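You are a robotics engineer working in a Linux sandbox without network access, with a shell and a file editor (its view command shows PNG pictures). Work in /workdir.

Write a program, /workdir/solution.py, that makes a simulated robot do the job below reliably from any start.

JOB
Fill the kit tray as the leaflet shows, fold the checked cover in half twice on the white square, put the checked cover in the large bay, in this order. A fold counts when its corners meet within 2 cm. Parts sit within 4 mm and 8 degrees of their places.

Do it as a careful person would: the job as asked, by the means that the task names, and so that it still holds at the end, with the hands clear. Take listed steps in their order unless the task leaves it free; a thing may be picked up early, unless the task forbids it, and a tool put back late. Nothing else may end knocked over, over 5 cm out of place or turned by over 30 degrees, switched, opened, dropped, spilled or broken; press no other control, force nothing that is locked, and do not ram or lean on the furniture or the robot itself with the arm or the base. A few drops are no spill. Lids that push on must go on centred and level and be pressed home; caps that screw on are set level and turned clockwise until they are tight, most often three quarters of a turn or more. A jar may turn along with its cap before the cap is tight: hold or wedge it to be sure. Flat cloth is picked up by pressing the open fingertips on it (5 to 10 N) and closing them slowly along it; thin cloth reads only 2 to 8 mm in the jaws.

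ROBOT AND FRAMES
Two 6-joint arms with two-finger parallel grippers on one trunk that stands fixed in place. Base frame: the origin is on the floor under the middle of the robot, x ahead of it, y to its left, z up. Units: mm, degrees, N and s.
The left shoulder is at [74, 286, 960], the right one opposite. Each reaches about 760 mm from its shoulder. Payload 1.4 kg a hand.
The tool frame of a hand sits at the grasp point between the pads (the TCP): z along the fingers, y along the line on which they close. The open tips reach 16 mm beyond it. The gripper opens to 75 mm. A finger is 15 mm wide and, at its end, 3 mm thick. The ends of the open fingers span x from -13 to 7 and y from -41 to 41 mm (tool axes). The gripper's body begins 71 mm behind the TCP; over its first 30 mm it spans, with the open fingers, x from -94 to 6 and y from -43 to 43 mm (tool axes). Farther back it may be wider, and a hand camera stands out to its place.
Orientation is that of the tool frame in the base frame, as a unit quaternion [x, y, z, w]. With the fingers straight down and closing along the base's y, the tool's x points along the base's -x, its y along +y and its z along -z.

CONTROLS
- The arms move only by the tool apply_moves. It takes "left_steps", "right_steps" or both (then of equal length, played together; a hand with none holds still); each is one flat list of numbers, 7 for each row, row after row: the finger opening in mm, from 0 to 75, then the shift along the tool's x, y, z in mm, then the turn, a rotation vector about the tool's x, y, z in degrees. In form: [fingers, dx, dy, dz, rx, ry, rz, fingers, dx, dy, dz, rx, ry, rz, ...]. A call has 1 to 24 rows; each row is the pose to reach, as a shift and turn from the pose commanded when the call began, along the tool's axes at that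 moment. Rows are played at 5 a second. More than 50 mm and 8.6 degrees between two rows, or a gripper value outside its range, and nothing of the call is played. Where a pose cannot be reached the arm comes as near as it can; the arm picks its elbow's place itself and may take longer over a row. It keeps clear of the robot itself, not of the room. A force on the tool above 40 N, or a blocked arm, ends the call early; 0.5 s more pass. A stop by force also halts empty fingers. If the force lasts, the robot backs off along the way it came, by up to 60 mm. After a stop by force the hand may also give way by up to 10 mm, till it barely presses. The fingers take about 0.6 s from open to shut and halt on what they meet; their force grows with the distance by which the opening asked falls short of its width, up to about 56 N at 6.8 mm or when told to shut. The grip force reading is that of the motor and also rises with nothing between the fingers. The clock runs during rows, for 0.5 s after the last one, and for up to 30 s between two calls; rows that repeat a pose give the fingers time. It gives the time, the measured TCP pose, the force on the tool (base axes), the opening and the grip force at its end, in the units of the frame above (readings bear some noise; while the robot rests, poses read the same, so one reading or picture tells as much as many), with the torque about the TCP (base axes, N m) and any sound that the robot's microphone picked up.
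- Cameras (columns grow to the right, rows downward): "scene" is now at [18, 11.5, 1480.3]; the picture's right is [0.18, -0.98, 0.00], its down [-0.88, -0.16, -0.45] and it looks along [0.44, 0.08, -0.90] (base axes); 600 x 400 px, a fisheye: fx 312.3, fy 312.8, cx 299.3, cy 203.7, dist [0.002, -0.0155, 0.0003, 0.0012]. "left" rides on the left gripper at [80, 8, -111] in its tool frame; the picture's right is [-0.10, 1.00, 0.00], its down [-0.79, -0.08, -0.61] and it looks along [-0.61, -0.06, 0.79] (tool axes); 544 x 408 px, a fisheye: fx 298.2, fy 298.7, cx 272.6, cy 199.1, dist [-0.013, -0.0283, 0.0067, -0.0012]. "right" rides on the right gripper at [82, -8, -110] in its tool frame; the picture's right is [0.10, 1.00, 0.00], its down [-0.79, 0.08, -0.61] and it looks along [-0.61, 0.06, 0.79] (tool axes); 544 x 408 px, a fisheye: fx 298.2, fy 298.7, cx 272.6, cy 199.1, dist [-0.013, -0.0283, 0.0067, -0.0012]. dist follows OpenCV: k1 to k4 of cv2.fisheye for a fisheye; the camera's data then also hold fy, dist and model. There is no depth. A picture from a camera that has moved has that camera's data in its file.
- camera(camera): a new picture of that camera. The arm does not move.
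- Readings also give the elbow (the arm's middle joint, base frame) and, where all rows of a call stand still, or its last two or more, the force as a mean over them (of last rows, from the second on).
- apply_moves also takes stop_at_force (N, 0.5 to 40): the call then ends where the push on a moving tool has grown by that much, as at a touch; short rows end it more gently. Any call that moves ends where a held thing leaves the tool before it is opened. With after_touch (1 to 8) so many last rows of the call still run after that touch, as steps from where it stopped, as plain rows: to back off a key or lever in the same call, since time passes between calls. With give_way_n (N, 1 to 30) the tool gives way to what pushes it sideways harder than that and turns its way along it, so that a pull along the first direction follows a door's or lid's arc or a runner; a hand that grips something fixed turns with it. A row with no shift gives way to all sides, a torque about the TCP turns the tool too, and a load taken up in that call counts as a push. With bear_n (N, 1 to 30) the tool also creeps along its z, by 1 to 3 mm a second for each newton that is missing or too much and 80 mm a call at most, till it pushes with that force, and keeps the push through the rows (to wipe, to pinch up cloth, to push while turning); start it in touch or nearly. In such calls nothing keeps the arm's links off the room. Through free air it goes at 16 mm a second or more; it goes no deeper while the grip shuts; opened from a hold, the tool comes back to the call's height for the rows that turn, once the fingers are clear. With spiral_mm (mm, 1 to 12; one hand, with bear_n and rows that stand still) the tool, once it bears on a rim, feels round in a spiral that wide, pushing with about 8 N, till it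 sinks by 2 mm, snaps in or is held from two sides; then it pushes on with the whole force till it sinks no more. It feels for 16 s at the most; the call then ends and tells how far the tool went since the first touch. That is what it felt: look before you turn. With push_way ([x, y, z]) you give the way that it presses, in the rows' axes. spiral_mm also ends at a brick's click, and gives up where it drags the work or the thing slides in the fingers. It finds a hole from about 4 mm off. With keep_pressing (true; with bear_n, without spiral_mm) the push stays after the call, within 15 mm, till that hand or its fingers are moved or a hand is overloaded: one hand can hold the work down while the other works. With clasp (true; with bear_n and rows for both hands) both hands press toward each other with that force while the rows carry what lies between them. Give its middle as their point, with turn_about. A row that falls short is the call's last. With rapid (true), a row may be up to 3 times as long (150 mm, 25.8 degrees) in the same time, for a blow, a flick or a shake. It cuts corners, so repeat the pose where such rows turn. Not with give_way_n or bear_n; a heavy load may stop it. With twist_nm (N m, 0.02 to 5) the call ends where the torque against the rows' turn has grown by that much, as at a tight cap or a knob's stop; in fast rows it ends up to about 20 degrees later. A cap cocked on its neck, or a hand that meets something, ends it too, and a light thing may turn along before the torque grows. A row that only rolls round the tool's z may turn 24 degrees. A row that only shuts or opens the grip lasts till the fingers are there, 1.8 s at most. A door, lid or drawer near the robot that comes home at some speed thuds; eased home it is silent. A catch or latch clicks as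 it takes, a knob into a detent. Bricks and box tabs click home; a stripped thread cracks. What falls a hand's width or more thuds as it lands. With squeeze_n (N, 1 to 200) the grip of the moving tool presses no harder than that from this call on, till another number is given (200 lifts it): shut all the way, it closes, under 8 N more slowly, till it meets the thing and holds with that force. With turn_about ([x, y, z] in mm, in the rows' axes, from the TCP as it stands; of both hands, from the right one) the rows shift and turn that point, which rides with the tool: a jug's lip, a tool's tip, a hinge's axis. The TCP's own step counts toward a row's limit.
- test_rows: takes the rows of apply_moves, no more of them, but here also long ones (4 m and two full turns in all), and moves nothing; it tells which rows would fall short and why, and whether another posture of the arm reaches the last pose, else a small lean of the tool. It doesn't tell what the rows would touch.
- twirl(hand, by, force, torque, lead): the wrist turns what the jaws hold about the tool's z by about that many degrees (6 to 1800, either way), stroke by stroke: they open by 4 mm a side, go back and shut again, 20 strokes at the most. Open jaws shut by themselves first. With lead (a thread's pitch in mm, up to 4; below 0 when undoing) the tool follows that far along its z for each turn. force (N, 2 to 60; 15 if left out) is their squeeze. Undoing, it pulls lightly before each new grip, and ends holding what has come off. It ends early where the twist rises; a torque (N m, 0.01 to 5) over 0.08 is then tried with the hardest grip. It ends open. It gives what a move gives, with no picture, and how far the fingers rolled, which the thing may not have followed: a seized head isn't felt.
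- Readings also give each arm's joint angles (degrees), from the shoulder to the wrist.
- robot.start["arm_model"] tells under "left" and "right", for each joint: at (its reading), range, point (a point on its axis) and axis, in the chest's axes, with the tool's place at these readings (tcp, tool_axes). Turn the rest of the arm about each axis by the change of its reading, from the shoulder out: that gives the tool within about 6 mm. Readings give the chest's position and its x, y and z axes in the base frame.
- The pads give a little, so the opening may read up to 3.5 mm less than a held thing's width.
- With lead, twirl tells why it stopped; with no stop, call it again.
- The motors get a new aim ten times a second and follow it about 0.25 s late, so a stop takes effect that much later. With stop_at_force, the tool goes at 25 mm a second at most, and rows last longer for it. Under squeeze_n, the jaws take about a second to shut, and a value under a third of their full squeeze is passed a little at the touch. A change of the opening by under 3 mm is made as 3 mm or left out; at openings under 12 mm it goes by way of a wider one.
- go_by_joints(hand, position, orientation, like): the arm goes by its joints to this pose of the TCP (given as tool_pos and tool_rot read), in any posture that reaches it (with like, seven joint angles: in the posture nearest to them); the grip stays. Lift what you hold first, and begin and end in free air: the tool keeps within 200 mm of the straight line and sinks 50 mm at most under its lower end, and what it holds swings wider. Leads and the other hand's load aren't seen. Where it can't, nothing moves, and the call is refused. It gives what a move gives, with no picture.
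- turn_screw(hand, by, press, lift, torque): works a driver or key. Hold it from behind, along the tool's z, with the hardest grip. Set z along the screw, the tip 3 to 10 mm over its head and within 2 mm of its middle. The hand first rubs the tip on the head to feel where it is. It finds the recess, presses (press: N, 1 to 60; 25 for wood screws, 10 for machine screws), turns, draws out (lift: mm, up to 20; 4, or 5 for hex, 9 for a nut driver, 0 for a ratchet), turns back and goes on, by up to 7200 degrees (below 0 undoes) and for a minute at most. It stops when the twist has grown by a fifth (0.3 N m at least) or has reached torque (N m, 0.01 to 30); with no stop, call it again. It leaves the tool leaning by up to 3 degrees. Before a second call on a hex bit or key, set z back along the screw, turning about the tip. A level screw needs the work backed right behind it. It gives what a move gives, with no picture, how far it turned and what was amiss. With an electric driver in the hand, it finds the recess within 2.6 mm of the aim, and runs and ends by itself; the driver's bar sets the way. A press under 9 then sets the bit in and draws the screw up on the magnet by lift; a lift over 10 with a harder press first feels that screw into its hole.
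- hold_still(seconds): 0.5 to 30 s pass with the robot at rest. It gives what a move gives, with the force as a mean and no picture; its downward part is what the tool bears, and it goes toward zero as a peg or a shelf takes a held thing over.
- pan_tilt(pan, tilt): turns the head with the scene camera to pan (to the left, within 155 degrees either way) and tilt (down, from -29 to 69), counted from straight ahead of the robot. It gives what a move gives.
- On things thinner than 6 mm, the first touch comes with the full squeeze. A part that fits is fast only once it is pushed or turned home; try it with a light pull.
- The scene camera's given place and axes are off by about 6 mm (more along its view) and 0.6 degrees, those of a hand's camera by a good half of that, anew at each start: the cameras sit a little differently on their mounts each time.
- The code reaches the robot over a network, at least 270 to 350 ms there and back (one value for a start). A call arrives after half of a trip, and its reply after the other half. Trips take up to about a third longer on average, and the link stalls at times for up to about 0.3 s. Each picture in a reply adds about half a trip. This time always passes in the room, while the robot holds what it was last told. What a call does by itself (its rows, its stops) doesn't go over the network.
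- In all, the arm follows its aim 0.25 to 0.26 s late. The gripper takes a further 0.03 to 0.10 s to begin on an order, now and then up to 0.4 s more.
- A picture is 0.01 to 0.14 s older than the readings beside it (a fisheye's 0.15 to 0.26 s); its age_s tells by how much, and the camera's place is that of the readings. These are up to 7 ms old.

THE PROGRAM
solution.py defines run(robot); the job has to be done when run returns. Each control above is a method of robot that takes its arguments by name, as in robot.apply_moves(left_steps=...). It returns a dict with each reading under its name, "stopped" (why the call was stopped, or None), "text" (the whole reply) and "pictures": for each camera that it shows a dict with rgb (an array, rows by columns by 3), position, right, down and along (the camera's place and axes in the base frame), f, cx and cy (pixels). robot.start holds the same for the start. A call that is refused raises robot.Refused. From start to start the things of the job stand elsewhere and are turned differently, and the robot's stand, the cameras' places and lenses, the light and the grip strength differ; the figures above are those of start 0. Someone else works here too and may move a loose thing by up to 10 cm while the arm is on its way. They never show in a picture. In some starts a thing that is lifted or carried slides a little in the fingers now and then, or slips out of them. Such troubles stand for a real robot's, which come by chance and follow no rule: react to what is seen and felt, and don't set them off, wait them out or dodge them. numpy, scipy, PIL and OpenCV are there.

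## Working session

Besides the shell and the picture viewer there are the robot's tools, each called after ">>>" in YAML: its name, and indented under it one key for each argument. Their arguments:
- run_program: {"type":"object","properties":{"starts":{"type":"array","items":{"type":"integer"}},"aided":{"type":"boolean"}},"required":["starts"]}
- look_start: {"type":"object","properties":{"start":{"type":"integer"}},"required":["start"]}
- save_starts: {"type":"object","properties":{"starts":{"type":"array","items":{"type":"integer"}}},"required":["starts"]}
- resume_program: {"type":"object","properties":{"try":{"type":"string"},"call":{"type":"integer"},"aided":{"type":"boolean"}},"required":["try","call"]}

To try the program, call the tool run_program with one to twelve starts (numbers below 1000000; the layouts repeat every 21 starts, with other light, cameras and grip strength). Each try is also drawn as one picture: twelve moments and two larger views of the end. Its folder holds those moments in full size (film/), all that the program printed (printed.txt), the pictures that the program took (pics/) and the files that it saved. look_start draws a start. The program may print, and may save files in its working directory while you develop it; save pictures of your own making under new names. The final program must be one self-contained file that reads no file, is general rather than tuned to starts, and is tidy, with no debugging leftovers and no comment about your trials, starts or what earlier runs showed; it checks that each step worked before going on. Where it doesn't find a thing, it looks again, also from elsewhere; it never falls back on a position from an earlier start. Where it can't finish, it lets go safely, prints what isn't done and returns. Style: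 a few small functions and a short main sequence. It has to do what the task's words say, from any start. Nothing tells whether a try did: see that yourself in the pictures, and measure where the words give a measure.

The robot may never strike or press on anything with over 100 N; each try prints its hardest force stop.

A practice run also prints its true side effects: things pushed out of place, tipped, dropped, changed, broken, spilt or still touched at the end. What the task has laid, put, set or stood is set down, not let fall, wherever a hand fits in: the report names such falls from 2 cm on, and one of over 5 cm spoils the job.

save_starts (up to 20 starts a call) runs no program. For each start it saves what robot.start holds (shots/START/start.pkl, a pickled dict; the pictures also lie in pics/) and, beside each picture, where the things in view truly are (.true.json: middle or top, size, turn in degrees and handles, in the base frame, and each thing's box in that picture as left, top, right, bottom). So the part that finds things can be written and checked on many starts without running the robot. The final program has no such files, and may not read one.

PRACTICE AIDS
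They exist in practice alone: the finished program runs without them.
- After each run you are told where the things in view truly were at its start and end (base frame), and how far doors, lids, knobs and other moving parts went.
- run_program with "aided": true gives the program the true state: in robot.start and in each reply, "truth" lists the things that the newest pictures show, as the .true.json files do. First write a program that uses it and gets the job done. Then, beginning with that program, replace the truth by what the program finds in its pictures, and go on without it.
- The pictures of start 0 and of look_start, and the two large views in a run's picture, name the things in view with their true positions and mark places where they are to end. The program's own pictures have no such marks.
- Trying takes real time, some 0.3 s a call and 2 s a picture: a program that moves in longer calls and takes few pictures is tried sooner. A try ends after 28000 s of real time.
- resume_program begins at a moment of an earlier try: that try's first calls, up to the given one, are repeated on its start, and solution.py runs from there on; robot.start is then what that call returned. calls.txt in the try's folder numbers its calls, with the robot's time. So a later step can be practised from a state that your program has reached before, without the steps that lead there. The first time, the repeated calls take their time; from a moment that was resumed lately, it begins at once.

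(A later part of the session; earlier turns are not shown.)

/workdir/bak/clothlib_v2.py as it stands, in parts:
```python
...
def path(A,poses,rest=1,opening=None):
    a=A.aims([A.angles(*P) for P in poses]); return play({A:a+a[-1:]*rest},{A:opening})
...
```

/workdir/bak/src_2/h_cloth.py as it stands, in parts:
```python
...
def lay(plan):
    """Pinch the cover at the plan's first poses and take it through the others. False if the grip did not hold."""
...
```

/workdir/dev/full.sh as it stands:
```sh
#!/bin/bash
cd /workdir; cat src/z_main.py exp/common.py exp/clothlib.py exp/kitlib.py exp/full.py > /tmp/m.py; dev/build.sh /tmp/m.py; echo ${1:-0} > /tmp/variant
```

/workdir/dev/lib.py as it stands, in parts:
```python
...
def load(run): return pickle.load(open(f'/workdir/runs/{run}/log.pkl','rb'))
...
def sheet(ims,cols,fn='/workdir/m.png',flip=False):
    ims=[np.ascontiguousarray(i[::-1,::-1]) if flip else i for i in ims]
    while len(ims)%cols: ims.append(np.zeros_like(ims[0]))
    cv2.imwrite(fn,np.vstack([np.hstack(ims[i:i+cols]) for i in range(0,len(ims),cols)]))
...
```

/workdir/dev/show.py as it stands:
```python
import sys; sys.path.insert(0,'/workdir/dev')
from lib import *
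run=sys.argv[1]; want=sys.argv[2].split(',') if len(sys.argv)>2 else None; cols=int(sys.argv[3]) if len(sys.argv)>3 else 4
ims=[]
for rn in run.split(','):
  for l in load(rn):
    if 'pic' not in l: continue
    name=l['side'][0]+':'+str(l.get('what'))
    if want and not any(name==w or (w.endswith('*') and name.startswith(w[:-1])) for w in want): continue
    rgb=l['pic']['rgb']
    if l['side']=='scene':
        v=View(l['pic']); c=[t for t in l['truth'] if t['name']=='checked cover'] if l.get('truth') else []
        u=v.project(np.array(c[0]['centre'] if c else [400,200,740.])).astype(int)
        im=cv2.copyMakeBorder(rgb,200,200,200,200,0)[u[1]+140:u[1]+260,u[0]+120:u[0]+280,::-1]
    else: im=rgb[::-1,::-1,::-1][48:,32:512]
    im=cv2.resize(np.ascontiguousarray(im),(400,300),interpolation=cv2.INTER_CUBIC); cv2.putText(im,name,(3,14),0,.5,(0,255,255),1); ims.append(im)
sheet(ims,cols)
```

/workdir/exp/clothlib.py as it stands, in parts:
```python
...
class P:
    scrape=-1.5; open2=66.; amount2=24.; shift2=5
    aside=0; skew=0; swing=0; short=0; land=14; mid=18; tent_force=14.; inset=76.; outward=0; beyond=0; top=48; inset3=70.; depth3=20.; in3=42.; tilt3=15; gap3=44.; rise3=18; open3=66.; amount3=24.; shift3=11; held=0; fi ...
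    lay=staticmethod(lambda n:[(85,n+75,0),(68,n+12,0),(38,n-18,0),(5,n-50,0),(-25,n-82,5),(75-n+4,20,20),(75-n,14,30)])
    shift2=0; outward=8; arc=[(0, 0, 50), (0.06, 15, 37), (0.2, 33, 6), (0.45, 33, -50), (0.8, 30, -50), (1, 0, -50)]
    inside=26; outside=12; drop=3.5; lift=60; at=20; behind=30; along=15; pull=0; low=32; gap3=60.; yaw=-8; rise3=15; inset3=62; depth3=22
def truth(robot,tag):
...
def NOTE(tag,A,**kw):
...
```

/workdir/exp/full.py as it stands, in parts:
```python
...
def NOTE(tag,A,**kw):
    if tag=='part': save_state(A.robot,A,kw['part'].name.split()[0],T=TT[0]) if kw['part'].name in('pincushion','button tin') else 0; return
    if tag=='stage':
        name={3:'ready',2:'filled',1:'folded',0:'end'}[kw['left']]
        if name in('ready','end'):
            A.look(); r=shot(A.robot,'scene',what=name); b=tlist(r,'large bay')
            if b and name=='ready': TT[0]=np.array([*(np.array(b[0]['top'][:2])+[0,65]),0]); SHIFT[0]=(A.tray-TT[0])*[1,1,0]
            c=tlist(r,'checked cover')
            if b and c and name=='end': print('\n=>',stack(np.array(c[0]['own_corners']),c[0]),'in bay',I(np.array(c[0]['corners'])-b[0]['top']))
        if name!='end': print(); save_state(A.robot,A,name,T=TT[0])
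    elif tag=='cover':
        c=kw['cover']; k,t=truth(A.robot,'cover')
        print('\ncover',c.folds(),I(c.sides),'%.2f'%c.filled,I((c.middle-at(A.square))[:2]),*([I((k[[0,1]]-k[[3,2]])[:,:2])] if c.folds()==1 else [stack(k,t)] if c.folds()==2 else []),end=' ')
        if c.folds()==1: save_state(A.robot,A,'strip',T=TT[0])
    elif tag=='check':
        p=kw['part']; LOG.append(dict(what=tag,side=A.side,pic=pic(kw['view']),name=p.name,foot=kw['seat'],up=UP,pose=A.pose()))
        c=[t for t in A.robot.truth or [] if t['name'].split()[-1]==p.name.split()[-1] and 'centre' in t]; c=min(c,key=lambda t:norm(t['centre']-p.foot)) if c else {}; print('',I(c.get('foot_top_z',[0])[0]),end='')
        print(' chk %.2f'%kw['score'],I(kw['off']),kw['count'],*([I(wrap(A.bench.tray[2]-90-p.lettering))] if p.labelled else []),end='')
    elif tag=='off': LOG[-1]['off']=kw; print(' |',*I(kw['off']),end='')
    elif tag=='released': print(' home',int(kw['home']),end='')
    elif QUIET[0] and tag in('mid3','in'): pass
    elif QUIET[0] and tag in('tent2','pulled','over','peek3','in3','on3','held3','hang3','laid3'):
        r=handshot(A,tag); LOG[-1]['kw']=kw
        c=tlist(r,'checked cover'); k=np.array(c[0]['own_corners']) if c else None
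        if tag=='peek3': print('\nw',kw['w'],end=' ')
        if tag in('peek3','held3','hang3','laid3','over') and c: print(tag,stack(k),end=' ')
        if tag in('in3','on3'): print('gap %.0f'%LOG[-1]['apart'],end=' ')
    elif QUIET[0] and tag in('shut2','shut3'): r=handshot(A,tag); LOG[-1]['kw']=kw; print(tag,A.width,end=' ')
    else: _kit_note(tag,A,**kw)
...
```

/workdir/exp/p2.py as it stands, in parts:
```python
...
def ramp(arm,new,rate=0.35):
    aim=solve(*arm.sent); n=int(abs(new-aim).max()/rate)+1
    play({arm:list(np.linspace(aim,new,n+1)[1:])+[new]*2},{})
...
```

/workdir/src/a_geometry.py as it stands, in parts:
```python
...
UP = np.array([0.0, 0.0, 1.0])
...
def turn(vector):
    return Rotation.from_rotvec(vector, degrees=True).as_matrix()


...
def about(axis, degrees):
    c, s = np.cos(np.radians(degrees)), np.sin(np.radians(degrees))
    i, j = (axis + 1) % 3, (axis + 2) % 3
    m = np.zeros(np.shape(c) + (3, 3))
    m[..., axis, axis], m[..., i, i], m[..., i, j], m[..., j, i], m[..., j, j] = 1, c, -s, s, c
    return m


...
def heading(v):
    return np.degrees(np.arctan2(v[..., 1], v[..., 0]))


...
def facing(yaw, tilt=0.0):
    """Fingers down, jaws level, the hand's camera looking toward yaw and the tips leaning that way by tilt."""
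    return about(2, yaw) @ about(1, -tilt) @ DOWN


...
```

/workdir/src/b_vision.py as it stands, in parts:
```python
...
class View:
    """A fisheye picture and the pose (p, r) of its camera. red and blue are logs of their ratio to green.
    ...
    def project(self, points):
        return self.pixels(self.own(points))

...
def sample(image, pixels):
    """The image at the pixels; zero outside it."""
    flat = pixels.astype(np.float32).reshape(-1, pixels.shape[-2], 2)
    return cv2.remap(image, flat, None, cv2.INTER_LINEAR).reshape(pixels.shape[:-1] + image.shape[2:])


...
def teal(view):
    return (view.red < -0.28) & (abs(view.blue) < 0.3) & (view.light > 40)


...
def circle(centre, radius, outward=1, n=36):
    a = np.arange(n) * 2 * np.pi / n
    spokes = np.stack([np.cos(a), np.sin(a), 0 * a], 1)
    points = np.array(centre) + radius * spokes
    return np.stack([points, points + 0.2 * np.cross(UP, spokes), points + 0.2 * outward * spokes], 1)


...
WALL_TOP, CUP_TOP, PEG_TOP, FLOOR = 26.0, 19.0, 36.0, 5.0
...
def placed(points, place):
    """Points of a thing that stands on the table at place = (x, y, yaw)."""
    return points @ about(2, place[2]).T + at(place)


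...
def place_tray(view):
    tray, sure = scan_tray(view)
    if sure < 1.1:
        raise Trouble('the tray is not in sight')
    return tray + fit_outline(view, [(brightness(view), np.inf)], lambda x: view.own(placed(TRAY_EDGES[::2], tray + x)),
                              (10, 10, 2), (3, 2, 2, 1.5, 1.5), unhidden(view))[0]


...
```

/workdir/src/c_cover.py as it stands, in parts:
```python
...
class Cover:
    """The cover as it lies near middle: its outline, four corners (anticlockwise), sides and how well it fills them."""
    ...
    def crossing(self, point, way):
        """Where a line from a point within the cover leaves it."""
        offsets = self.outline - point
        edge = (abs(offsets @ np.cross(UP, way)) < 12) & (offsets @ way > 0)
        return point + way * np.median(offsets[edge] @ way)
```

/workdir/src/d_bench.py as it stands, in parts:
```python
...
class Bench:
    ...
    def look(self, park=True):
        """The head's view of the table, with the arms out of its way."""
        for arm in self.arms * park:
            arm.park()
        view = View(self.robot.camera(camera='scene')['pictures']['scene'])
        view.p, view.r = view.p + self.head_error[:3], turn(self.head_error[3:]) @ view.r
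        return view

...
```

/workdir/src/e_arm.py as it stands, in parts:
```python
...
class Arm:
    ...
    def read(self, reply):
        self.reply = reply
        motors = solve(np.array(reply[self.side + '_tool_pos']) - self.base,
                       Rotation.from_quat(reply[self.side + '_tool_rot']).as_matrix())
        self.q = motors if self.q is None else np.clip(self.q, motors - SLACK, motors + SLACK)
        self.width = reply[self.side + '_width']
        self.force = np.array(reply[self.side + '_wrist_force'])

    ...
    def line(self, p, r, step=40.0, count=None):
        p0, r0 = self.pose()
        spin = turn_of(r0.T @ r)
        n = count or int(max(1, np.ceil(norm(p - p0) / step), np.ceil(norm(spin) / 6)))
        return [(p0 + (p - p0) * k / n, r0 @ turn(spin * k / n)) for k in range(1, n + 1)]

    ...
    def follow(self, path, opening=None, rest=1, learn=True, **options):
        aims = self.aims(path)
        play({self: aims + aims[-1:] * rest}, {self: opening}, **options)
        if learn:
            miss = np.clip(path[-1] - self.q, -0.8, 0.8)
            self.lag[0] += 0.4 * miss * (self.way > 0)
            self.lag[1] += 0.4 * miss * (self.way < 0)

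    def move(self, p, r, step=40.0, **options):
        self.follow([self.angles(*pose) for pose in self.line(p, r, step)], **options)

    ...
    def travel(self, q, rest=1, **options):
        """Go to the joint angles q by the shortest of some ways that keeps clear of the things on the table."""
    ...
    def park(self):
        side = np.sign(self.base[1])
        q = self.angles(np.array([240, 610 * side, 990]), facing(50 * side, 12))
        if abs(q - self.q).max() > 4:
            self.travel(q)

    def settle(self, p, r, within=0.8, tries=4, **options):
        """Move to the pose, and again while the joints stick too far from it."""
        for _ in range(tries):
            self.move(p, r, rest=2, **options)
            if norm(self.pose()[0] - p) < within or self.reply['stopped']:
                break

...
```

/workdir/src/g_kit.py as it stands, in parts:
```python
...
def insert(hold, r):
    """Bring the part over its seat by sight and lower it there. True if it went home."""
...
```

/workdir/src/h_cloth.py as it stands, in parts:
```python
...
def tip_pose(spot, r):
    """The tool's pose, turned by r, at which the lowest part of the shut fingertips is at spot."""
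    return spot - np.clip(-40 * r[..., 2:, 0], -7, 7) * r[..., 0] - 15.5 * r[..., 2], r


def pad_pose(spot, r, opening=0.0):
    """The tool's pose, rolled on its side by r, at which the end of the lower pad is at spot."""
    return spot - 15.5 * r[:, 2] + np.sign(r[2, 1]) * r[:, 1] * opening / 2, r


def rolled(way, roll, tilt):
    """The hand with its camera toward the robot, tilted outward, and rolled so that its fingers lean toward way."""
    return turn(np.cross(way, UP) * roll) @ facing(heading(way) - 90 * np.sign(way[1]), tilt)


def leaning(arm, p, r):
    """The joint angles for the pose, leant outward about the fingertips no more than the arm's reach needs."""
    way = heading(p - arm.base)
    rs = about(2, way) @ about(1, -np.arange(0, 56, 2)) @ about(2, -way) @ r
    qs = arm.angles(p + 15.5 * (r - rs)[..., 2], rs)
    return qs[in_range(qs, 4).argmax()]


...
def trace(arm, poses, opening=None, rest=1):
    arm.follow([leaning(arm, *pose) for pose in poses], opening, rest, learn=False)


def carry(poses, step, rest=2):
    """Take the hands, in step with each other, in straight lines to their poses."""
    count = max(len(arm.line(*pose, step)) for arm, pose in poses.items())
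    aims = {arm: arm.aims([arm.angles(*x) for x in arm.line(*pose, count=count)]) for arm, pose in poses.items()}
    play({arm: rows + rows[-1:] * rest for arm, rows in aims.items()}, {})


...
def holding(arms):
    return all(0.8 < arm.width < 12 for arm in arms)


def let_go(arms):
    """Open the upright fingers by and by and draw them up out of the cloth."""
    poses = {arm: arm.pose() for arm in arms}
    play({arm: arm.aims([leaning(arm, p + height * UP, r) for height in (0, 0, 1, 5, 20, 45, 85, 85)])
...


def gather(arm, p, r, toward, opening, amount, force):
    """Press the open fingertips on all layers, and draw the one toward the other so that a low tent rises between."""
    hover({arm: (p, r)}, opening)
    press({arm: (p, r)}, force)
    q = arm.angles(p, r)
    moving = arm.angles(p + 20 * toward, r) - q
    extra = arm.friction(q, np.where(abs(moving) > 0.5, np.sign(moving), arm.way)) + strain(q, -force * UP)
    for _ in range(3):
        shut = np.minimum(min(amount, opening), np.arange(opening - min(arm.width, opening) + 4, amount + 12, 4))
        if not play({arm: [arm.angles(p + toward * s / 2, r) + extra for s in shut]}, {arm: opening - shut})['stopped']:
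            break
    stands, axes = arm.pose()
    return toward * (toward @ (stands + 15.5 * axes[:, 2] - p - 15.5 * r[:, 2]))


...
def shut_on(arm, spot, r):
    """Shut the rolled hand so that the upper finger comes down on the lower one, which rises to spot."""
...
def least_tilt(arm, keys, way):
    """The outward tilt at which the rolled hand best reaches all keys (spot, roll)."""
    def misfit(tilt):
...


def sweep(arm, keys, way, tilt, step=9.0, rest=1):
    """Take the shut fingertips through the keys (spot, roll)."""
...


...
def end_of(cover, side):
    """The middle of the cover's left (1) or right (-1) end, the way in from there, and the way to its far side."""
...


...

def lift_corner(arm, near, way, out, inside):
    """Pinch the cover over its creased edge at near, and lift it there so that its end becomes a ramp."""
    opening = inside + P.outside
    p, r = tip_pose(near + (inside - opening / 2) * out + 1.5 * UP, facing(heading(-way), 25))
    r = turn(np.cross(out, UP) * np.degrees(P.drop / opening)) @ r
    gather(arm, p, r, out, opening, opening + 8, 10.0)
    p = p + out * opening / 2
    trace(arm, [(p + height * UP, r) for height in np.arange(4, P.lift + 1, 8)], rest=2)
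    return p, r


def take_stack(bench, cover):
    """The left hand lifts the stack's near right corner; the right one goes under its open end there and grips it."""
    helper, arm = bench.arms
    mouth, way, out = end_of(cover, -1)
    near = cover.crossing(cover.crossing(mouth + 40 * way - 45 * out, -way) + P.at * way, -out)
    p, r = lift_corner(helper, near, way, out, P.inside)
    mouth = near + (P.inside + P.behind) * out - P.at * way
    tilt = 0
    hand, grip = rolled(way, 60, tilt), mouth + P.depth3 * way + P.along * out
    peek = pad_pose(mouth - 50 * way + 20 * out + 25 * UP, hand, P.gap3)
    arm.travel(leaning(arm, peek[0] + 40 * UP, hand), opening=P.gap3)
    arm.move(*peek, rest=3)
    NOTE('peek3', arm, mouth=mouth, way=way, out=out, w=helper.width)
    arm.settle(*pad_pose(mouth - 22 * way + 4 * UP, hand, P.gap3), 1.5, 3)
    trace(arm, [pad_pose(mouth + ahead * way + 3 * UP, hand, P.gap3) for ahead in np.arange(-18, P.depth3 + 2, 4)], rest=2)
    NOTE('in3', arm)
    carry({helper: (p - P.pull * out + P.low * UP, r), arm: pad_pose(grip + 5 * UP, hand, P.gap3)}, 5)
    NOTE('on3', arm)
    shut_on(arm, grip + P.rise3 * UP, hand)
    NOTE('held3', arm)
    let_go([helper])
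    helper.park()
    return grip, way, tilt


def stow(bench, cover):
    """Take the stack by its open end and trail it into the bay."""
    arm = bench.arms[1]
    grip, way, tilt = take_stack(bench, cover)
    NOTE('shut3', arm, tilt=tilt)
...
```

```bash
cd /workdir; sed -n 1,40p dev/lib.py; cat > dev/t79.py <<'E'
import sys; sys.path.insert(0,'dev')
from lib import *
ims=[]
for rn in sys.argv[1].split(','):
  for l in load(rn):
    if l.get('what')=='peek3':
        v=View(l['pic']); v.p,v.r=l['campose']; kw=l['kw']; m,way,out=kw['mouth'],kw['way'],kw['out']
        b=30 if int(rn[:3])>=130 else 26
        pin=m-b*out
        im=l['pic']['rgb'][:,:,::-1].copy(); T=teal(v).astype(np.float32)
        xs=np.arange(-30,50,5)
        rows=[]
        for d in (5,15,25):
            pts=pin+xs[:,None]*out+d*way+2*UP; u=v.project(pts); s=sample(T,u[None])[0]; rows.append(''.join('#' if x>.5 else '.' for x in s))
            for q in u: cv2.circle(im,tuple(q.astype(int)),2,(0,0,255),-1)
        print(rn,rows); ims.append(cv2.resize(im[::-1,::-1],(480,360)))
sheet(ims,4)
E
python3 dev/t79.py 123_start9,124_start1,125_start2,129_start7,130_start9,131_start1,132_start2,128_start7
```

```text
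import glob,pickle,sys,time,json
for _f in sorted(glob.glob('/workdir/src/[a-y]_*.py')): exec(compile(open(_f).read(),_f,'exec'))
np.set_printoptions(precision=2,suppress=True,linewidth=200)
def NOTE(*a,**k): pass
def load(run): return pickle.load(open(f'/workdir/runs/{run}/log.pkl','rb'))
def draw(view,pts,col=(0,255,0),im=None,k=2):
    if im is None: im=cv2.resize(view.rgb.astype(np.uint8)[...,::-1],None,fx=k,fy=k,interpolation=cv2.INTER_CUBIC)
    for u in np.reshape(pts,(-1,2)): cv2.circle(im,tuple(int(round(c)) for c in ((u+.5)*k-.5)*4),3,col,-1,cv2.LINE_AA,2)
    return im
def sheet(ims,cols,fn='/workdir/m.png',flip=False):
    ims=[np.ascontiguousarray(i[::-1,::-1]) if flip else i for i in ims]
    while len(ims)%cols: ims.append(np.zeros_like(ims[0]))
    cv2.imwrite(fn,np.vstack([np.hstack(ims[i:i+cols]) for i in range(0,len(ims),cols)]))
def picture(run,name):
    d=json.load(open(f'/workdir/runs/{run}/pics/{name}.json')); d['rgb']=cv2.imread(f'/workdir/runs/{run}/pics/{name}.png')[...,::-1].copy(); return d
class FakeRobot:
    def __init__(s): s.start=pickle.load(open('/workdir/shots/0/start.pkl','rb'))
class FakePart:
    def __init__(s,xy,r,h): s.a=(*xy,*xy,r,h)
    def post(s): return s.a
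def fake(s,filled=True):
    from layouts import layout
    Ly=layout(s); rb=FakeRobot(); b=Bench(rb)
    b.square=np.array([*[t for t in Ly if t['name']=='white square'][0]['top'][:2],0.]); b.tray=b.square+[-60,-365,0]
    lf=[t for t in Ly if t['name']=='leaflet']; b.leaflet=np.array([*lf[0]['centre'][:2],lf[0]['yaw']+90]) if lf else b.square+[330,-90,0]
    if filled: 
        for p in b.parts: p.foot=b.seat(p)
    arms=[Arm(rb,x,b) for x in('left','right')]
    for A in arms: A.errors=A.errors*0
    return b,arms,np.array([t for t in Ly if t['name']=='checked cover'][0]['own_corners']),Ly
123_start9 ['................', '................', '................']
124_start1 ['................', '................', '................']
125_start2 ['................', '................', '................']
129_start7 ['................', '................', '................']
130_start9 ['....#.####..####', '.....#.........#', '...#.......##...']
131_start1 ['................', '................', '................']
132_start2 ['................', '................', '...............#']
128_start7 ['..............#.', '..............#.', '................']
```

View /workdir/m.png

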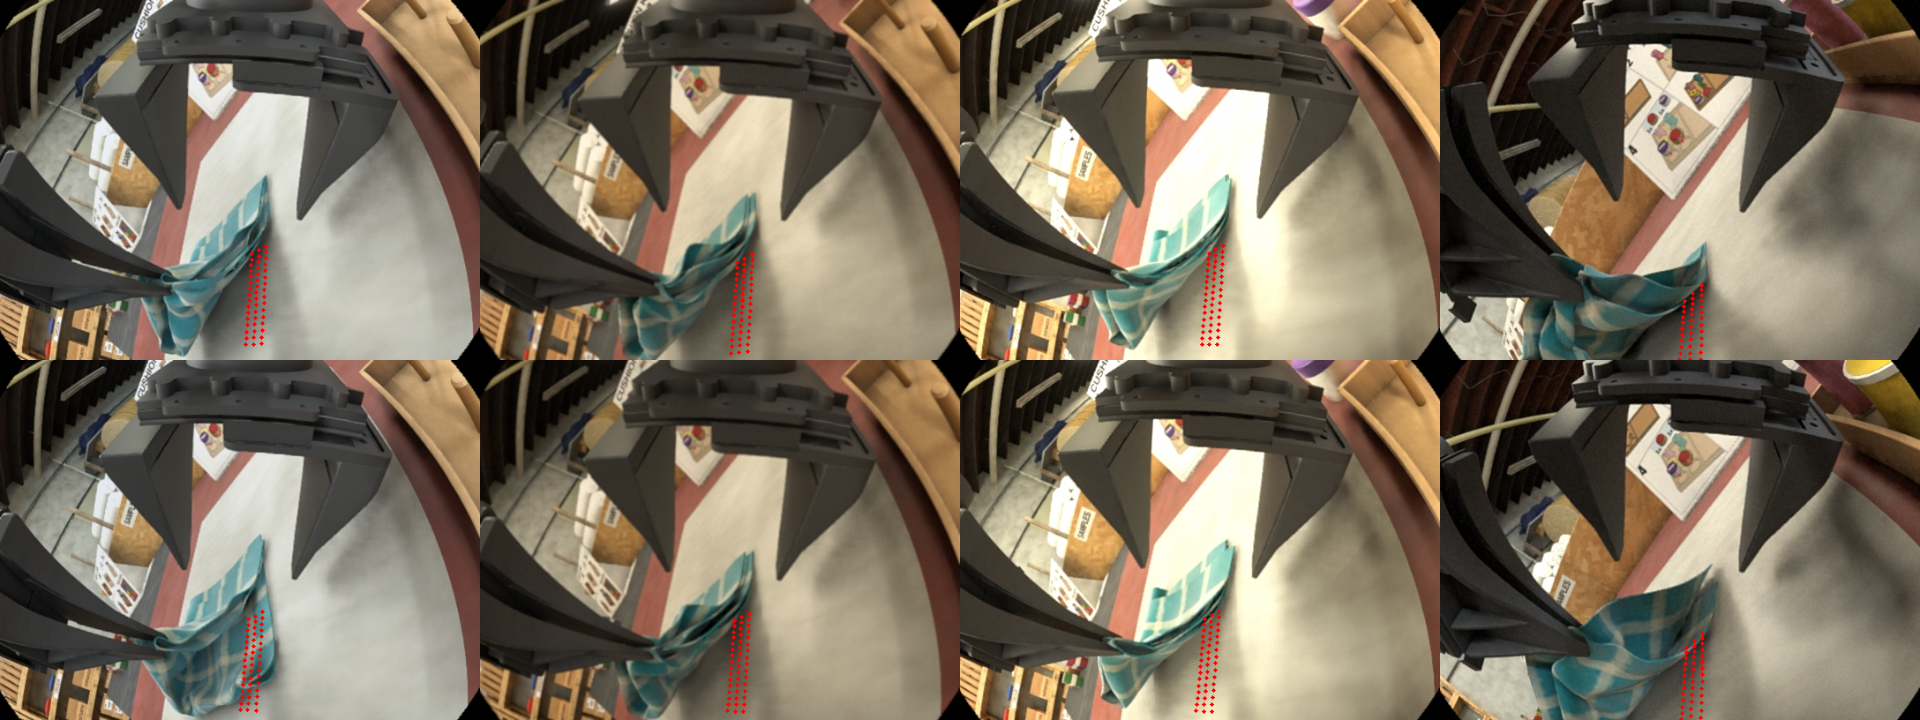

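```bash
cd /workdir; python3 - <<'E'
s=open('src/h_cloth.py').read()
i=s.index("def lift_corner(")
s=s[:i]+'''def lift_corner(arm, near, way, out, inside):
    """Pinch the cover over its creased edge at near, and lift it there so that its end becomes a ramp."""
    opening = inside + 12
    p, r = tip_pose(near + (inside - opening / 2) * out + 1.5 * UP, facing(heading(-way), 25))
    r = turn(np.cross(out, UP) * np.degrees(3.5 / opening)) @ r
    gather(arm, p, r, out, opening, opening + 8, 10.0)
    p = p + out * opening / 2
    trace(arm, [(p + height * UP, r) for height in np.arange(4, P.lift + 1, 8)], rest=2)
    return p, r


def bare(arm, spots):
    """Whether the hand's camera sees the white square, and no cloth, at the spots."""
    view = arm.look()
    NOTE('bare', arm, view=view, spots=spots)
    return (sample(view.red, view.project(spots)) < -0.12).mean() < 0.2


def take_stack(bench, cover, extra):
    """The left hand lifts the stack's near right corner; the right one goes under its open end there and grips it.

    Gives where it grips and the way in, or None if it has not got all layers."""
    helper, arm = bench.arms
    mouth, way, out = end_of(cover, -1)
    inside, inset = P.inside + extra, P.at + extra / 2
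    near = cover.crossing(cover.crossing(mouth + 40 * way - 45 * out, -way) + inset * way, -out)
    p, r = lift_corner(helper, near, way, out, inside)
    mouth = near + inside * out - inset * way

    def pose(ahead, aside, height, twist=P.twist):
        hand = rolled(way, 60 - twist / 4, 0) @ about(2, twist)
        return pad_pose(mouth + ahead * way + aside * out + height * UP, hand, P.gap3)
    arm.travel(leaning(arm, *pose(-40, 40, 65)), opening=P.gap3)
    arm.move(*pose(-40, 40, 25), rest=3)
    NOTE('peek3', arm, mouth=mouth, way=way, out=out, w=helper.width)
    if not bare(arm, mouth + np.arange(-5, 21, 5)[:, None, None] * out + np.arange(inset - 15, inset + 11, 5)[:, None] * way):
        trace(helper, [(p + height * UP, r) for height in np.arange(P.lift, 5, -6)], rest=2)
        let_go([helper])
        return None
    arm.settle(*pose(-20, P.behind, 7), 1.5, 3)
    trace(arm, [pose(ahead, P.behind, 6) for ahead in np.arange(-16, P.depth3 + 2, 4)], rest=2)
    NOTE('in3', arm)
    carry({helper: (p - P.pull * out + P.low * UP, r), arm: pose(P.depth3, P.along, 12, 0)}, 4)
    NOTE('on3', arm)
    grip = mouth + P.depth3 * way + P.along * out
    shut_on(arm, grip + P.rise3 * UP, rolled(way, 60, 0))
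    NOTE('held3', arm)
    let_go([helper])
    helper.park()
    return grip, way


def stow(bench, grip, way):
    """Lift the stack by its open end and trail it into the bay."""
    arm = bench.arms[1]
    NOTE('shut3', arm)
    sweep(arm, [(grip + ahead * way + height * UP, roll) for ahead, height, roll in
                ((0, 20, 60), (14, 45, 35), (42, 80, 15), (70, 120, 10), (70, 160, 10), (50, 215, 10))], way, 0, 12, rest=2)
    NOTE('hang3', arm)
    way, length = about(2, bench.tray[2] + P.yaw)[:, 1], 150 - P.depth3
    bay = placed(np.array([75 - P.inset3, -65 + P.left3, FLOOR]), bench.tray)
    keys = [(bay + ahead * way + height * UP, roll) for ahead, height, roll in P.lay(length)]
    tilt = least_tilt(arm, keys[-2:], way)
    arm.follow([leaning(arm, *pose) for pose in arm.line(*pad_pose(keys[0][0], rolled(way, keys[0][1], tilt)), 25)], rest=4)
    sweep(arm, keys[:4], way, tilt)
    NOTE('mid3', arm)
    sweep(arm, keys[3:], way, tilt)
    NOTE('laid3', arm, tilt=tilt)
    held = holding([arm])
    p, r = arm.pose()
    steps = [(0, 0, 6), (0, 0, 12), (0, 1, 18), (6, 6, 20), (14, 16, 20), (22, 30, 20), (30, 50, 20), (35, 90, 20)]
    trace(arm, [(p - back * way + height * UP, r) for back, height, _ in steps], [width for *_, width in steps])
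    return held
'''
open('src/h_cloth.py','w').write(s)
s=open('src/z_main.py').read()
s=s.replace("""    for _ in range(3):
        bench.tray = place_tray(bench.look())
        if stow(bench, Cover(bench.look(), bench.square)):
            return
""","""    for extra in (0, 8, 14, 4):
        view = bench.look()
        bench.tray = place_tray(view)
        grip = take_stack(bench, Cover(view, bench.square), extra)
        if grip and stow(bench, *grip):
            return
""")
open('src/z_main.py','w').write(s)
s=open('exp/clothlib.py').read()
s=s.replace("behind=30; along=15; pull=0; low=32; gap3=60.; yaw=-8; rise3=15;","behind=16; along=42; pull=8; low=40; gap3=64.; yaw=-10; twist=12; left3=10; rise3=21;")
open('exp/clothlib.py','w').write(s)
s=open('exp/full.py').read()
s=s.replace("    elif tag=='off':","    elif tag=='bare': v=kw['view']; x=sample(v.red,v.project(kw['spots'])); print('bare %.2f %.2f'%((x<-.12).mean(),np.median(x)),end=' ')\n    elif tag=='off':")
open('exp/full.py','w').write(s)
E
dev/full.sh
```

```text
1896 solution.py
```

>>> resume_program:
  try: "073_start9"
  call: 107
  aided: true

```text
start 9: the program ran to its end; ended at 390 s after 53 calls; force stops 1, the hardest at 40 N; side effects: none; picture: runs/133_start9/film.png
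truly, at the start (base frame, mm): thread spool middle [698.0, -395.0, 768.0], turned 22.0 degrees; thread spool middle [553.0, -143.0, 768.0], turned -168.0 degrees; braid reel middle [395.0, -449.0, 760.0], turned -39.0 degrees; needle tube middle [520.0, -239.0, 769.0], turned -92.0 degrees; button tin middle [634.0, 46.0, 760.0], turned 123.0 degrees; pincushion middle [612.0, -322.0, 763.0], turned -173.0 degrees; checked cover middle [429.0, 167.0, 741.0], its own corners [[261.0, 311.0, 741.0], [285.0, 10.0, 742.0], [588.0, 28.0, 741.0], [564.0, 330.0, 741.0]], 100% lying open; white square top [435.0, 140.0, 740.0], turned -90.0 degrees; large bay top [375.0, -290.0, 745.0], turned -90.0 degrees; kit tray middle [375.0, -225.0, 758.0], turned -90.0 degrees
truly, at the end (base frame, mm): thread spool middle [698.0, -395.0, 768.0], turned 22.0 degrees; thread spool middle [553.0, -143.0, 768.0], turned -168.0 degrees; braid reel middle [395.0, -449.0, 760.0], turned -39.0 degrees; needle tube middle [520.0, -239.0, 769.0], turned -92.0 degrees; button tin middle [634.0, 46.0, 760.0], turned 123.0 degrees; pincushion middle [612.0, -322.0, 763.0], turned -173.0 degrees; checked cover middle [381.0, -286.0, 755.0], its own corners [[421.0, -359.0, 751.0], [440.0, -366.0, 746.0], [444.0, -366.0, 747.0], [427.0, -362.0, 749.0]], 25% lying open; white square top [435.0, 140.0, 740.0], turned -90.0 degrees; large bay top [375.0, -290.0, 745.0], turned -90.0 degrees; fabric roll middle [380.0, 905.0, 775.0], turned -90.0 degrees; fabric roll middle [455.0, 905.0, 775.0], turned -90.0 degrees; fabric roll middle [380.0, 980.0, 775.0], turned -90.0 degrees

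w 7.9 peek3 [[-3, 1], [-26, -13], [-11, -10]] max 29 bare 0.67 -0.25 
w 6.7 peek3 [[-4, 2], [-27, -12], [-17, -9]] max 30 bare 0.00 -0.01 ## 31 take_stack>settle>move>follow>play stopped in row 3 (right hand): the force on the tool passed its limit at 40 N (the reading []
gap 12 gap 10 held3 [[-3, 2], [-24, -5], [-18, -7]] max 26 shut3 4.0 hang3 [[-3, -4], [-26, 11], [-20, 9]] max 29 laid3 [[-2, 0], [-15, 19], [-11, 15]] max 29 
=> [[-4, 0], [-23, 7], [-17, 4]] max 24 top 50 open 0.25 in bay [[83, 71, 8], [-61, 69, 11], [-60, -78, 21], [69, -76, 2]]
calls 53
```

>>> resume_program:
  try: "074_start1"
  call: 107
  aided: true

```text
start 1: the program ran to its end; ended at 359 s after 39 calls; force stops 0; side effects: none; picture: runs/134_start1/film.png
truly, at the start (base frame, mm): thread spool middle [525.0, -154.0, 768.0], turned -146.0 degrees; thread spool middle [674.0, -300.0, 768.0], turned -95.0 degrees; braid reel middle [589.0, -328.0, 760.0], turned -99.0 degrees; needle tube middle [514.0, -433.0, 769.0], turned -73.0 degrees; button tin middle [587.0, -66.0, 760.0], turned 68.0 degrees; pincushion middle [568.0, -243.0, 763.0], turned 92.0 degrees; checked cover middle [466.0, 197.0, 741.0], its own corners [[303.0, 347.0, 741.0], [316.0, 45.0, 742.0], [620.0, 53.0, 741.0], [606.0, 355.0, 741.0]], 100% lying open; white square top [435.0, 190.0, 740.0], turned -90.0 degrees; large bay top [375.0, -240.0, 745.0], turned -90.0 degrees; kit tray middle [375.0, -175.0, 758.0], turned -90.0 degrees
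truly, at the end (base frame, mm): thread spool middle [525.0, -154.0, 768.0], turned -146.0 degrees; thread spool middle [674.0, -300.0, 768.0], turned -95.0 degrees; braid reel middle [589.0, -328.0, 760.0], turned -99.0 degrees; needle tube middle [514.0, -433.0, 769.0], turned -73.0 degrees; button tin middle [587.0, -66.0, 760.0], turned 68.0 degrees; pincushion middle [568.0, -243.0, 763.0], turned 92.0 degrees; checked cover middle [372.0, -243.0, 753.0], its own corners [[451.0, -300.0, 748.0], [441.0, -315.0, 746.0], [442.0, -318.0, 747.0], [437.0, -308.0, 750.0]], 26% lying open; white square top [435.0, 190.0, 740.0], turned -90.0 degrees; large bay top [375.0, -240.0, 745.0], turned -90.0 degrees; fabric roll middle [380.0, 955.0, 775.0], turned -90.0 degrees

w 3.3 peek3 [[-1, 4], [4, 10], [-7, 4]] max 13 bare 0.00 0.05 gap 16 gap 19 held3 [[0, 2], [6, 13], [-6, 9]] max 16 shut3 4.1 hang3 [[0, -5], [7, 13], [-7, 9]] max 19 laid3 [[-2, -2], [7, 11], [-5, 9]] max 16 
=> [[-1, 3], [9, 18], [-5, 10]] max 20 top 31 open 0.26 in bay [[67, 73, 3], [-83, 56, 6], [-43, -87, 5], [67, -78, 2]]
calls 39
```

>>> resume_program:
  try: "075_start2"
  call: 106
  aided: true

```text
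start 2: the program ran to its end; ended at 343 s after 37 calls; force stops 0; side effects: none; picture: runs/135_start2/film.png
truly, at the start (base frame, mm): thread spool middle [500.0, -15.0, 768.0], turned 65.0 degrees; thread spool middle [560.0, -70.0, 768.0], turned -77.0 degrees; braid reel middle [584.0, 31.0, 760.0], turned 19.0 degrees; needle tube middle [577.0, 160.0, 769.0], turned 54.0 degrees; button tin middle [470.0, 76.0, 760.0], turned 22.0 degrees; pincushion middle [583.0, -137.0, 763.0], turned 15.0 degrees; checked cover middle [362.0, 318.0, 741.0], its own corners [[232.0, 498.0, 741.0], [184.0, 200.0, 742.0], [483.0, 145.0, 741.0], [531.0, 444.0, 741.0]], 100% lying open; white square top [385.0, 290.0, 740.0], turned -90.0 degrees; large bay top [325.0, -140.0, 745.0], turned -90.0 degrees; leaflet middle [738.0, 162.0, 873.0], turned -89.0 degrees; kit tray middle [325.0, -75.0, 758.0], turned -90.0 degrees
truly, at the end (base frame, mm): thread spool middle [500.0, -15.0, 768.0], turned 65.0 degrees; thread spool middle [560.0, -70.0, 768.0], turned -77.0 degrees; braid reel middle [584.0, 31.0, 760.0], turned 19.0 degrees; needle tube middle [577.0, 160.0, 769.0], turned 54.0 degrees; button tin middle [470.0, 76.0, 760.0], turned 22.0 degrees; pincushion middle [583.0, -137.0, 763.0], turned 15.0 degrees; checked cover middle [327.0, -143.0, 751.0], its own corners [[379.0, -222.0, 752.0], [382.0, -223.0, 746.0], [387.0, -226.0, 747.0], [387.0, -219.0, 749.0]], 26% lying open; white square top [385.0, 290.0, 740.0], turned -90.0 degrees; large bay top [325.0, -140.0, 745.0], turned -90.0 degrees

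w 4.1 peek3 [[-4, 2], [-17, -13], [-1, 0]] max 21 bare 0.00 0.05 gap 18 gap 14 held3 [[-7, 0], [-13, -8], [-2, 1]] max 24 shut3 4.1 hang3 [[-11, 0], [2, 21], [6, 10]] max 47 laid3 [[-6, 0], [-6, 7], [0, 5]] max 28 
=> [[-5, 3], [-8, 4], [0, 7]] max 10 top 32 open 0.26 in bay [[-63, 69, 19], [-78, -78, 6], [62, -86, 2], [88, 62, 8]]
calls 37
```

```bash
cd /workdir; python3 dev/show.py 133_start9,134_start1,135_start2 'r:peek3,r:in3,r:on3,r:shut3,r:hang3' 5
```

```text
(no output)
```

View /workdir/m.png

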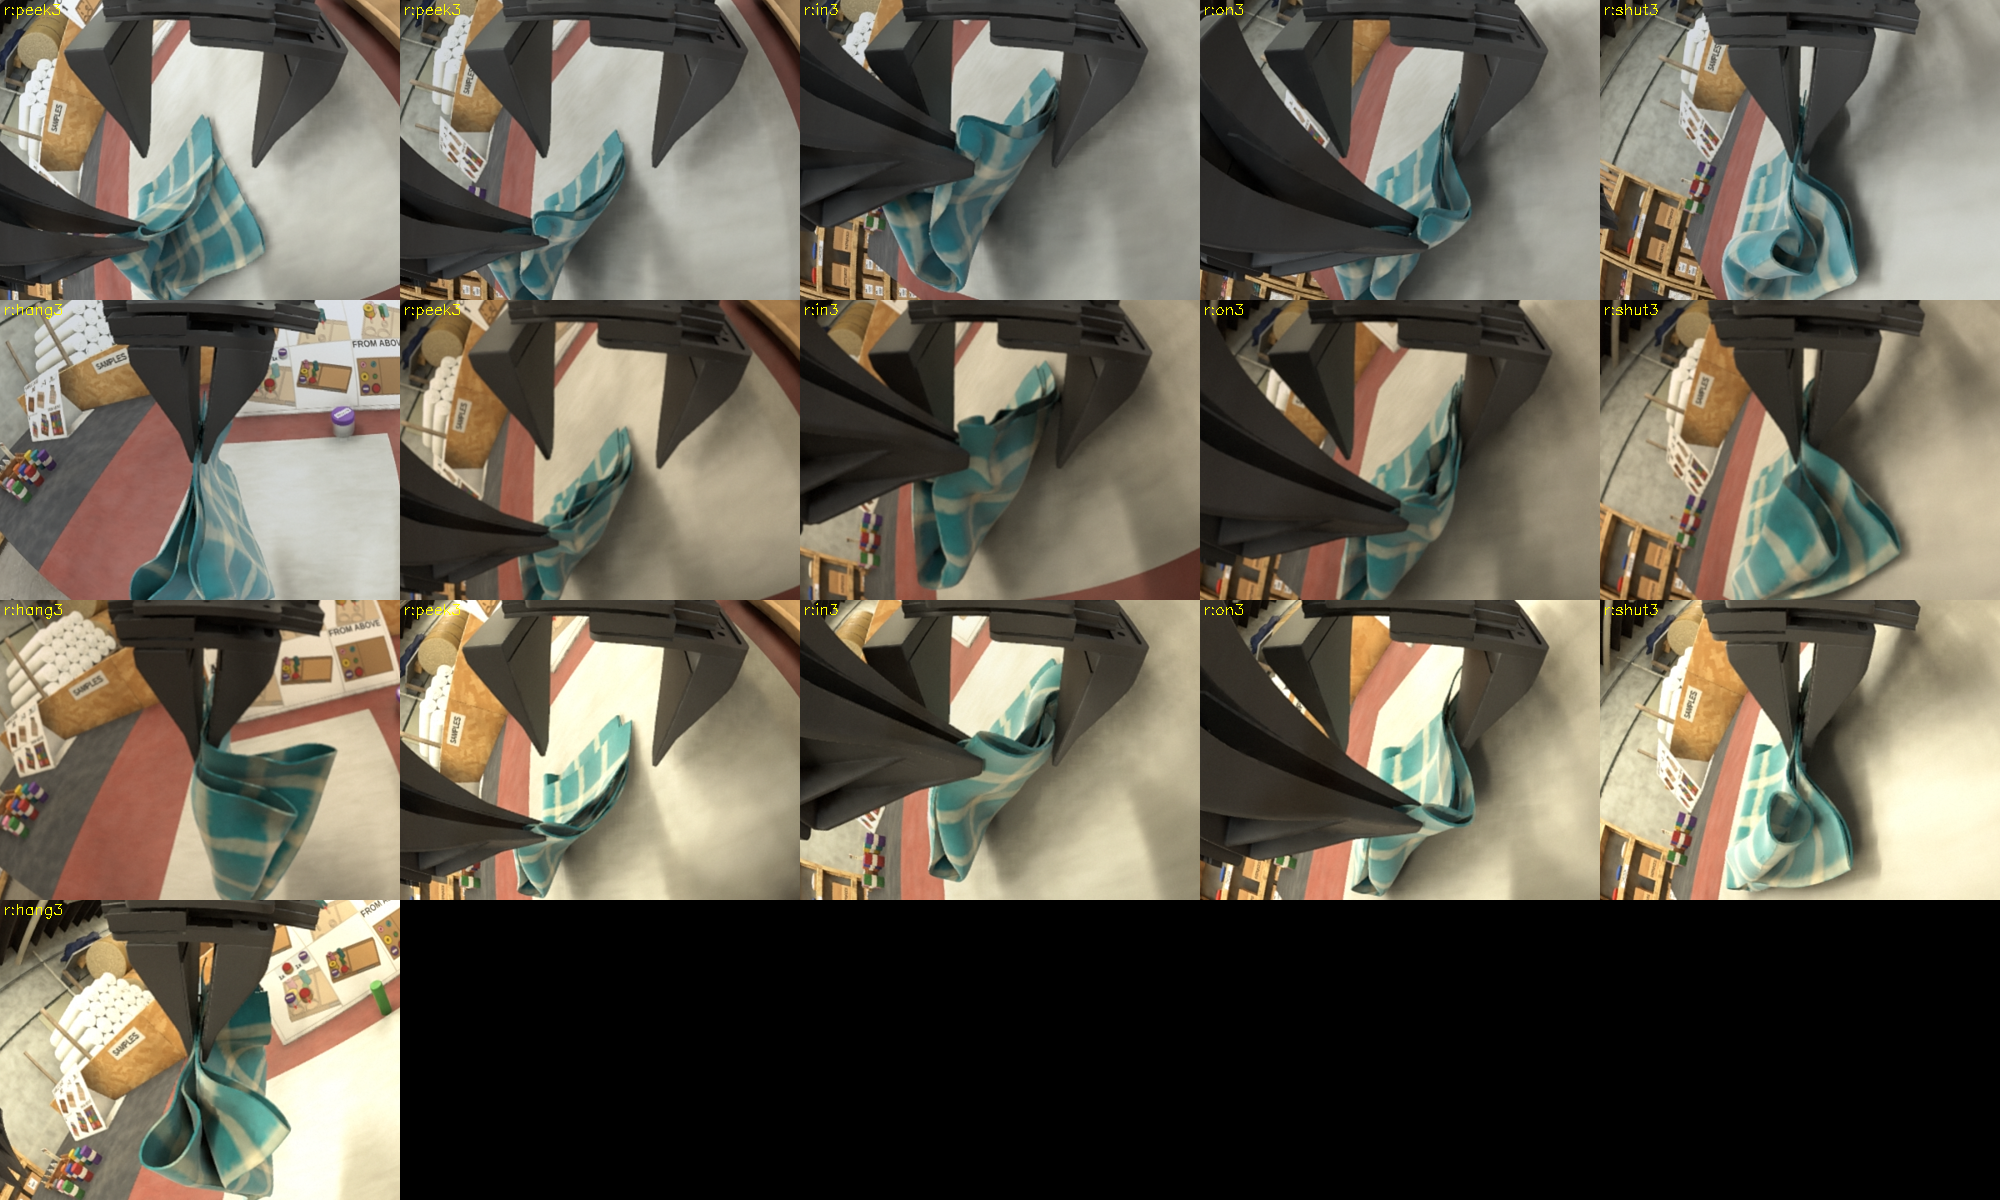

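```bash
cd /workdir; for r in 128_start7 129_start7 130_start9 131_start1 132_start2 133_start9 134_start1 135_start2; do echo "$r: $(stat -c '%w' runs/$r | cut -c12-19) pics $(ls -tr --time-style=full-iso -l runs/$r/pics | awk 'NR==2{a=$7}END{print substr(a,1,8), substr($7,1,8), NR}') film $(stat -c '%y' runs/$r/film.png | cut -c12-19)"; done; nproc; uptime; tail -42 runs/134_start1/calls.txt | cut -c1-110
```

```text
128_start7: 23:16:08 pics 00:00:00 00:00:00 207 film 00:00:00
129_start7: 23:40:24 pics 00:00:00 00:00:00 41 film 00:00:00
130_start9: 23:58:32 pics 00:00:00 00:00:00 23 film 00:00:00
131_start1: 00:01:57 pics 00:00:00 00:00:00 23 film 00:00:00
132_start2: 00:05:18 pics 00:00:00 00:00:00 23 film 00:00:00
133_start9: 00:12:06 pics 00:00:00 00:00:00 29 film 00:00:00
134_start1: 00:17:37 pics 00:00:00 00:00:00 23 film 00:00:00
135_start2: 00:22:14 pics 00:00:00 00:00:00 23 film 00:00:00
2
 00:26:31 up 13:54,  0 users,  load average: 0.00, 0.00, 0.00
105 265.5 s camera
106 266.1 s camera
107 267.6 s hold_still
108 268.0 s camera
109 269.5 s go_by_joints
110 275.2 s apply_moves
111 277.1 s apply_moves
112 278.6 s apply_moves
113 280.1 s apply_moves
114 282.2 s apply_moves
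115 285.9 s apply_moves
116 289.0 s apply_moves
117 290.1 s go_by_joints
118 295.8 s apply_moves
119 297.3 s apply_moves
120 299.1 s apply_moves
121 299.5 s camera
122 300.0 s camera
123 301.8 s apply_moves
124 303.3 s apply_moves
125 304.8 s apply_moves
126 308.2 s apply_moves
127 308.6 s camera
128 311.2 s apply_moves
129 311.6 s camera
130 314.2 s apply_moves
131 315.5 s apply_moves
132 315.8 s camera
133 318.7 s apply_moves
134 324.3 s apply_moves
135 324.6 s camera
136 330.5 s apply_moves
137 331.9 s apply_moves
138 332.3 s camera
139 337.0 s apply_moves
140 341.9 s apply_moves
141 345.8 s apply_moves
142 346.2 s camera
143 353.9 s apply_moves
144 357.5 s apply_moves
145 357.9 s camera
146 358.4 s camera
```

```bash
cd /workdir; cat dev/f2.py; python3 dev/f2.py 073_start9,074_start1,075_start2,110_start9,111_start1,128_start7,129_start7 shut2,pulled,over 2>&1 | cut -c1-200; cat runs/129_start7/printed.txt | cut -c1-300 | head -5; python3 dev/show.py 110_start9,111_start1,128_start7,129_start7 'l:tent2,l:shut2,l:pulled,l:over,s:cover' 6
```

```text
import sys; sys.path.insert(0,'dev')
from lib import *
for run in sys.argv[1].split(','):
    print(run)
    for e in load(run):
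        c=[t for t in e.get('truth') or [] if t['name']=='checked cover']
        if c and e['what'] in sys.argv[2].split(',') and 'pose' in e:
            p,r=e['pose']; tip=p+15.5*r[:,2]; k=np.array(c[0]['own_corners']); print(' ',e['what'],e['width'],'tip',tip.round(),'corners-tip',(k-tip).round().astype(int).tolist(),{a:np.round(b) for a,b in e.get('kw',{}).items() if a in('tilt','goal','mouth')})
073_start9
  shut2 4.0 tip [343. 286. 757.] corners-tip [[45, 38, -16], [91, -261, -16], [94, -264, -15], [49, 31, -14]] {}
  pulled 2.5 tip [340. 361. 771.] corners-tip [[41, 37, -28], [91, -262, -30], [94, -264, -29], [46, 32, -23]] {'goal': array([359., 110., 740.])}
  over 2.3 tip [361. 107. 755.] corners-tip [[55, -1, 26], [69, -8, -14], [73, -11, -13], [60, -13, 3]] {}
074_start1
  shut2 2.6 tip [343. 352. 756.] corners-tip [[55, 23, -4], [88, -276, -15], [90, -280, -14], [59, 18, -7]] {}
  pulled 2.6 tip [336. 425. 768.] corners-tip [[58, 20, 2], [94, -275, -27], [97, -278, -26], [62, 18, 0]] {'goal': array([367., 173., 740.])}
  over 2.6 tip [365. 171. 754.] corners-tip [[58, -25, -6], [65, -25, -13], [67, -28, -12], [63, -24, -8]] {}
075_start2
  shut2 2.4 tip [341. 407. 757.] corners-tip [[76, 38, -9], [94, -263, -16], [99, -265, -15], [76, 35, -9]] {}
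  pulled 2.4 tip [337. 511. 772.] corners-tip [[75, 36, -12], [88, -265, -31], [93, -266, -30], [76, 34, -11]] {'goal': array([349., 262., 740.])}
  over 2.4 tip [349. 260. 754.] corners-tip [[79, -18, -4], [77, -15, -13], [81, -17, -12], [79, -17, -10]] {}
110_start9
  shut2 4.0 tip [349. 284. 756.] corners-tip [[38, 23, -15], [85, -258, -15], [88, -261, -14], [47, 32, -15]] {}
  pulled 4.0 tip [347. 364. 770.] corners-tip [[41, 27, -19], [77, -257, -29], [81, -257, -28], [47, 34, -16]] {'goal': array([358., 114., 766.])}
  over 3.4 tip [357. 114. 766.] corners-tip [[46, 31, 17], [67, -7, -25], [72, -8, -24], [51, 30, 19]] {}
111_start1
  shut2 2.6 tip [351. 351. 757.] corners-tip [[48, 23, -2], [81, -274, -16], [83, -278, -15], [52, 19, -6]] {}
  pulled 2.6 tip [344. 431. 769.] corners-tip [[53, 21, 7], [76, -272, -28], [78, -276, -27], [58, 19, 4]] {'goal': array([354., 177., 766.])}
  over 2.2 tip [356. 175. 766.] corners-tip [[48, -32, 4], [67, -15, -25], [69, -18, -24], [50, -35, -10]] {}
128_start7
  shut2 2.2 tip [353. 385. 757.] corners-tip [[51, 36, -15], [68, -265, -16], [77, -271, -15], [46, 26, -14]] {}
  pulled 2.2 tip [353. 467. 772.] corners-tip [[58, 29, -20], [59, -272, -31], [68, -275, -30], [52, 23, -19]] {'goal': array([338., 209., 754.])}
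  over 2.2 tip [338. 208. 755.] corners-tip [[52, -13, -5], [77, -17, -14], [86, -20, -13], [47, -12, -11]] {}
129_start7
  shut2 2.6 tip [348. 385. 755.] corners-tip [[50, 37, -14], [73, -264, -14], [82, -270, -13], [62, 32, -10]] {}
  pulled 2.6 tip [348. 467. 771.] corners-tip [[48, 39, -18], [77, -259, -30], [86, -264, -29], [61, 36, -7]] {'goal': array([364., 217., 754.])}
  over 2.6 tip [365. 216. 754.] corners-tip [[53, 4, 32], [60, -15, -13], [69, -21, -12], [63, -22, 1]] {}

cover 1 [150, 306] 0.86 [-22, 24] [[1, 7], [-9, 6]]  [strip@4]shut2 2.6 
cover 2 [152, 159] 0.86 [-16, 29] [[-9, 6], [-8, -2], [-5, -1]] max 14 top 35 open 0.27 
 [folded@33]peek3 F [0, -2, 0] gap 38 ## 50 stow>take_stack>trace>follow>play stopped in row 7 (right hand): the force on the tool passed its limit at 40 N (the reading []
in3 F [-1, -2, 3] gap 3 [56, 55, 111, -48, -3, -73] ## 52 stow_cover>stow>take_stack>carry>play stopped in row 6 (right hand): the force on the tool passed its limit at 41 N (the reading []
```

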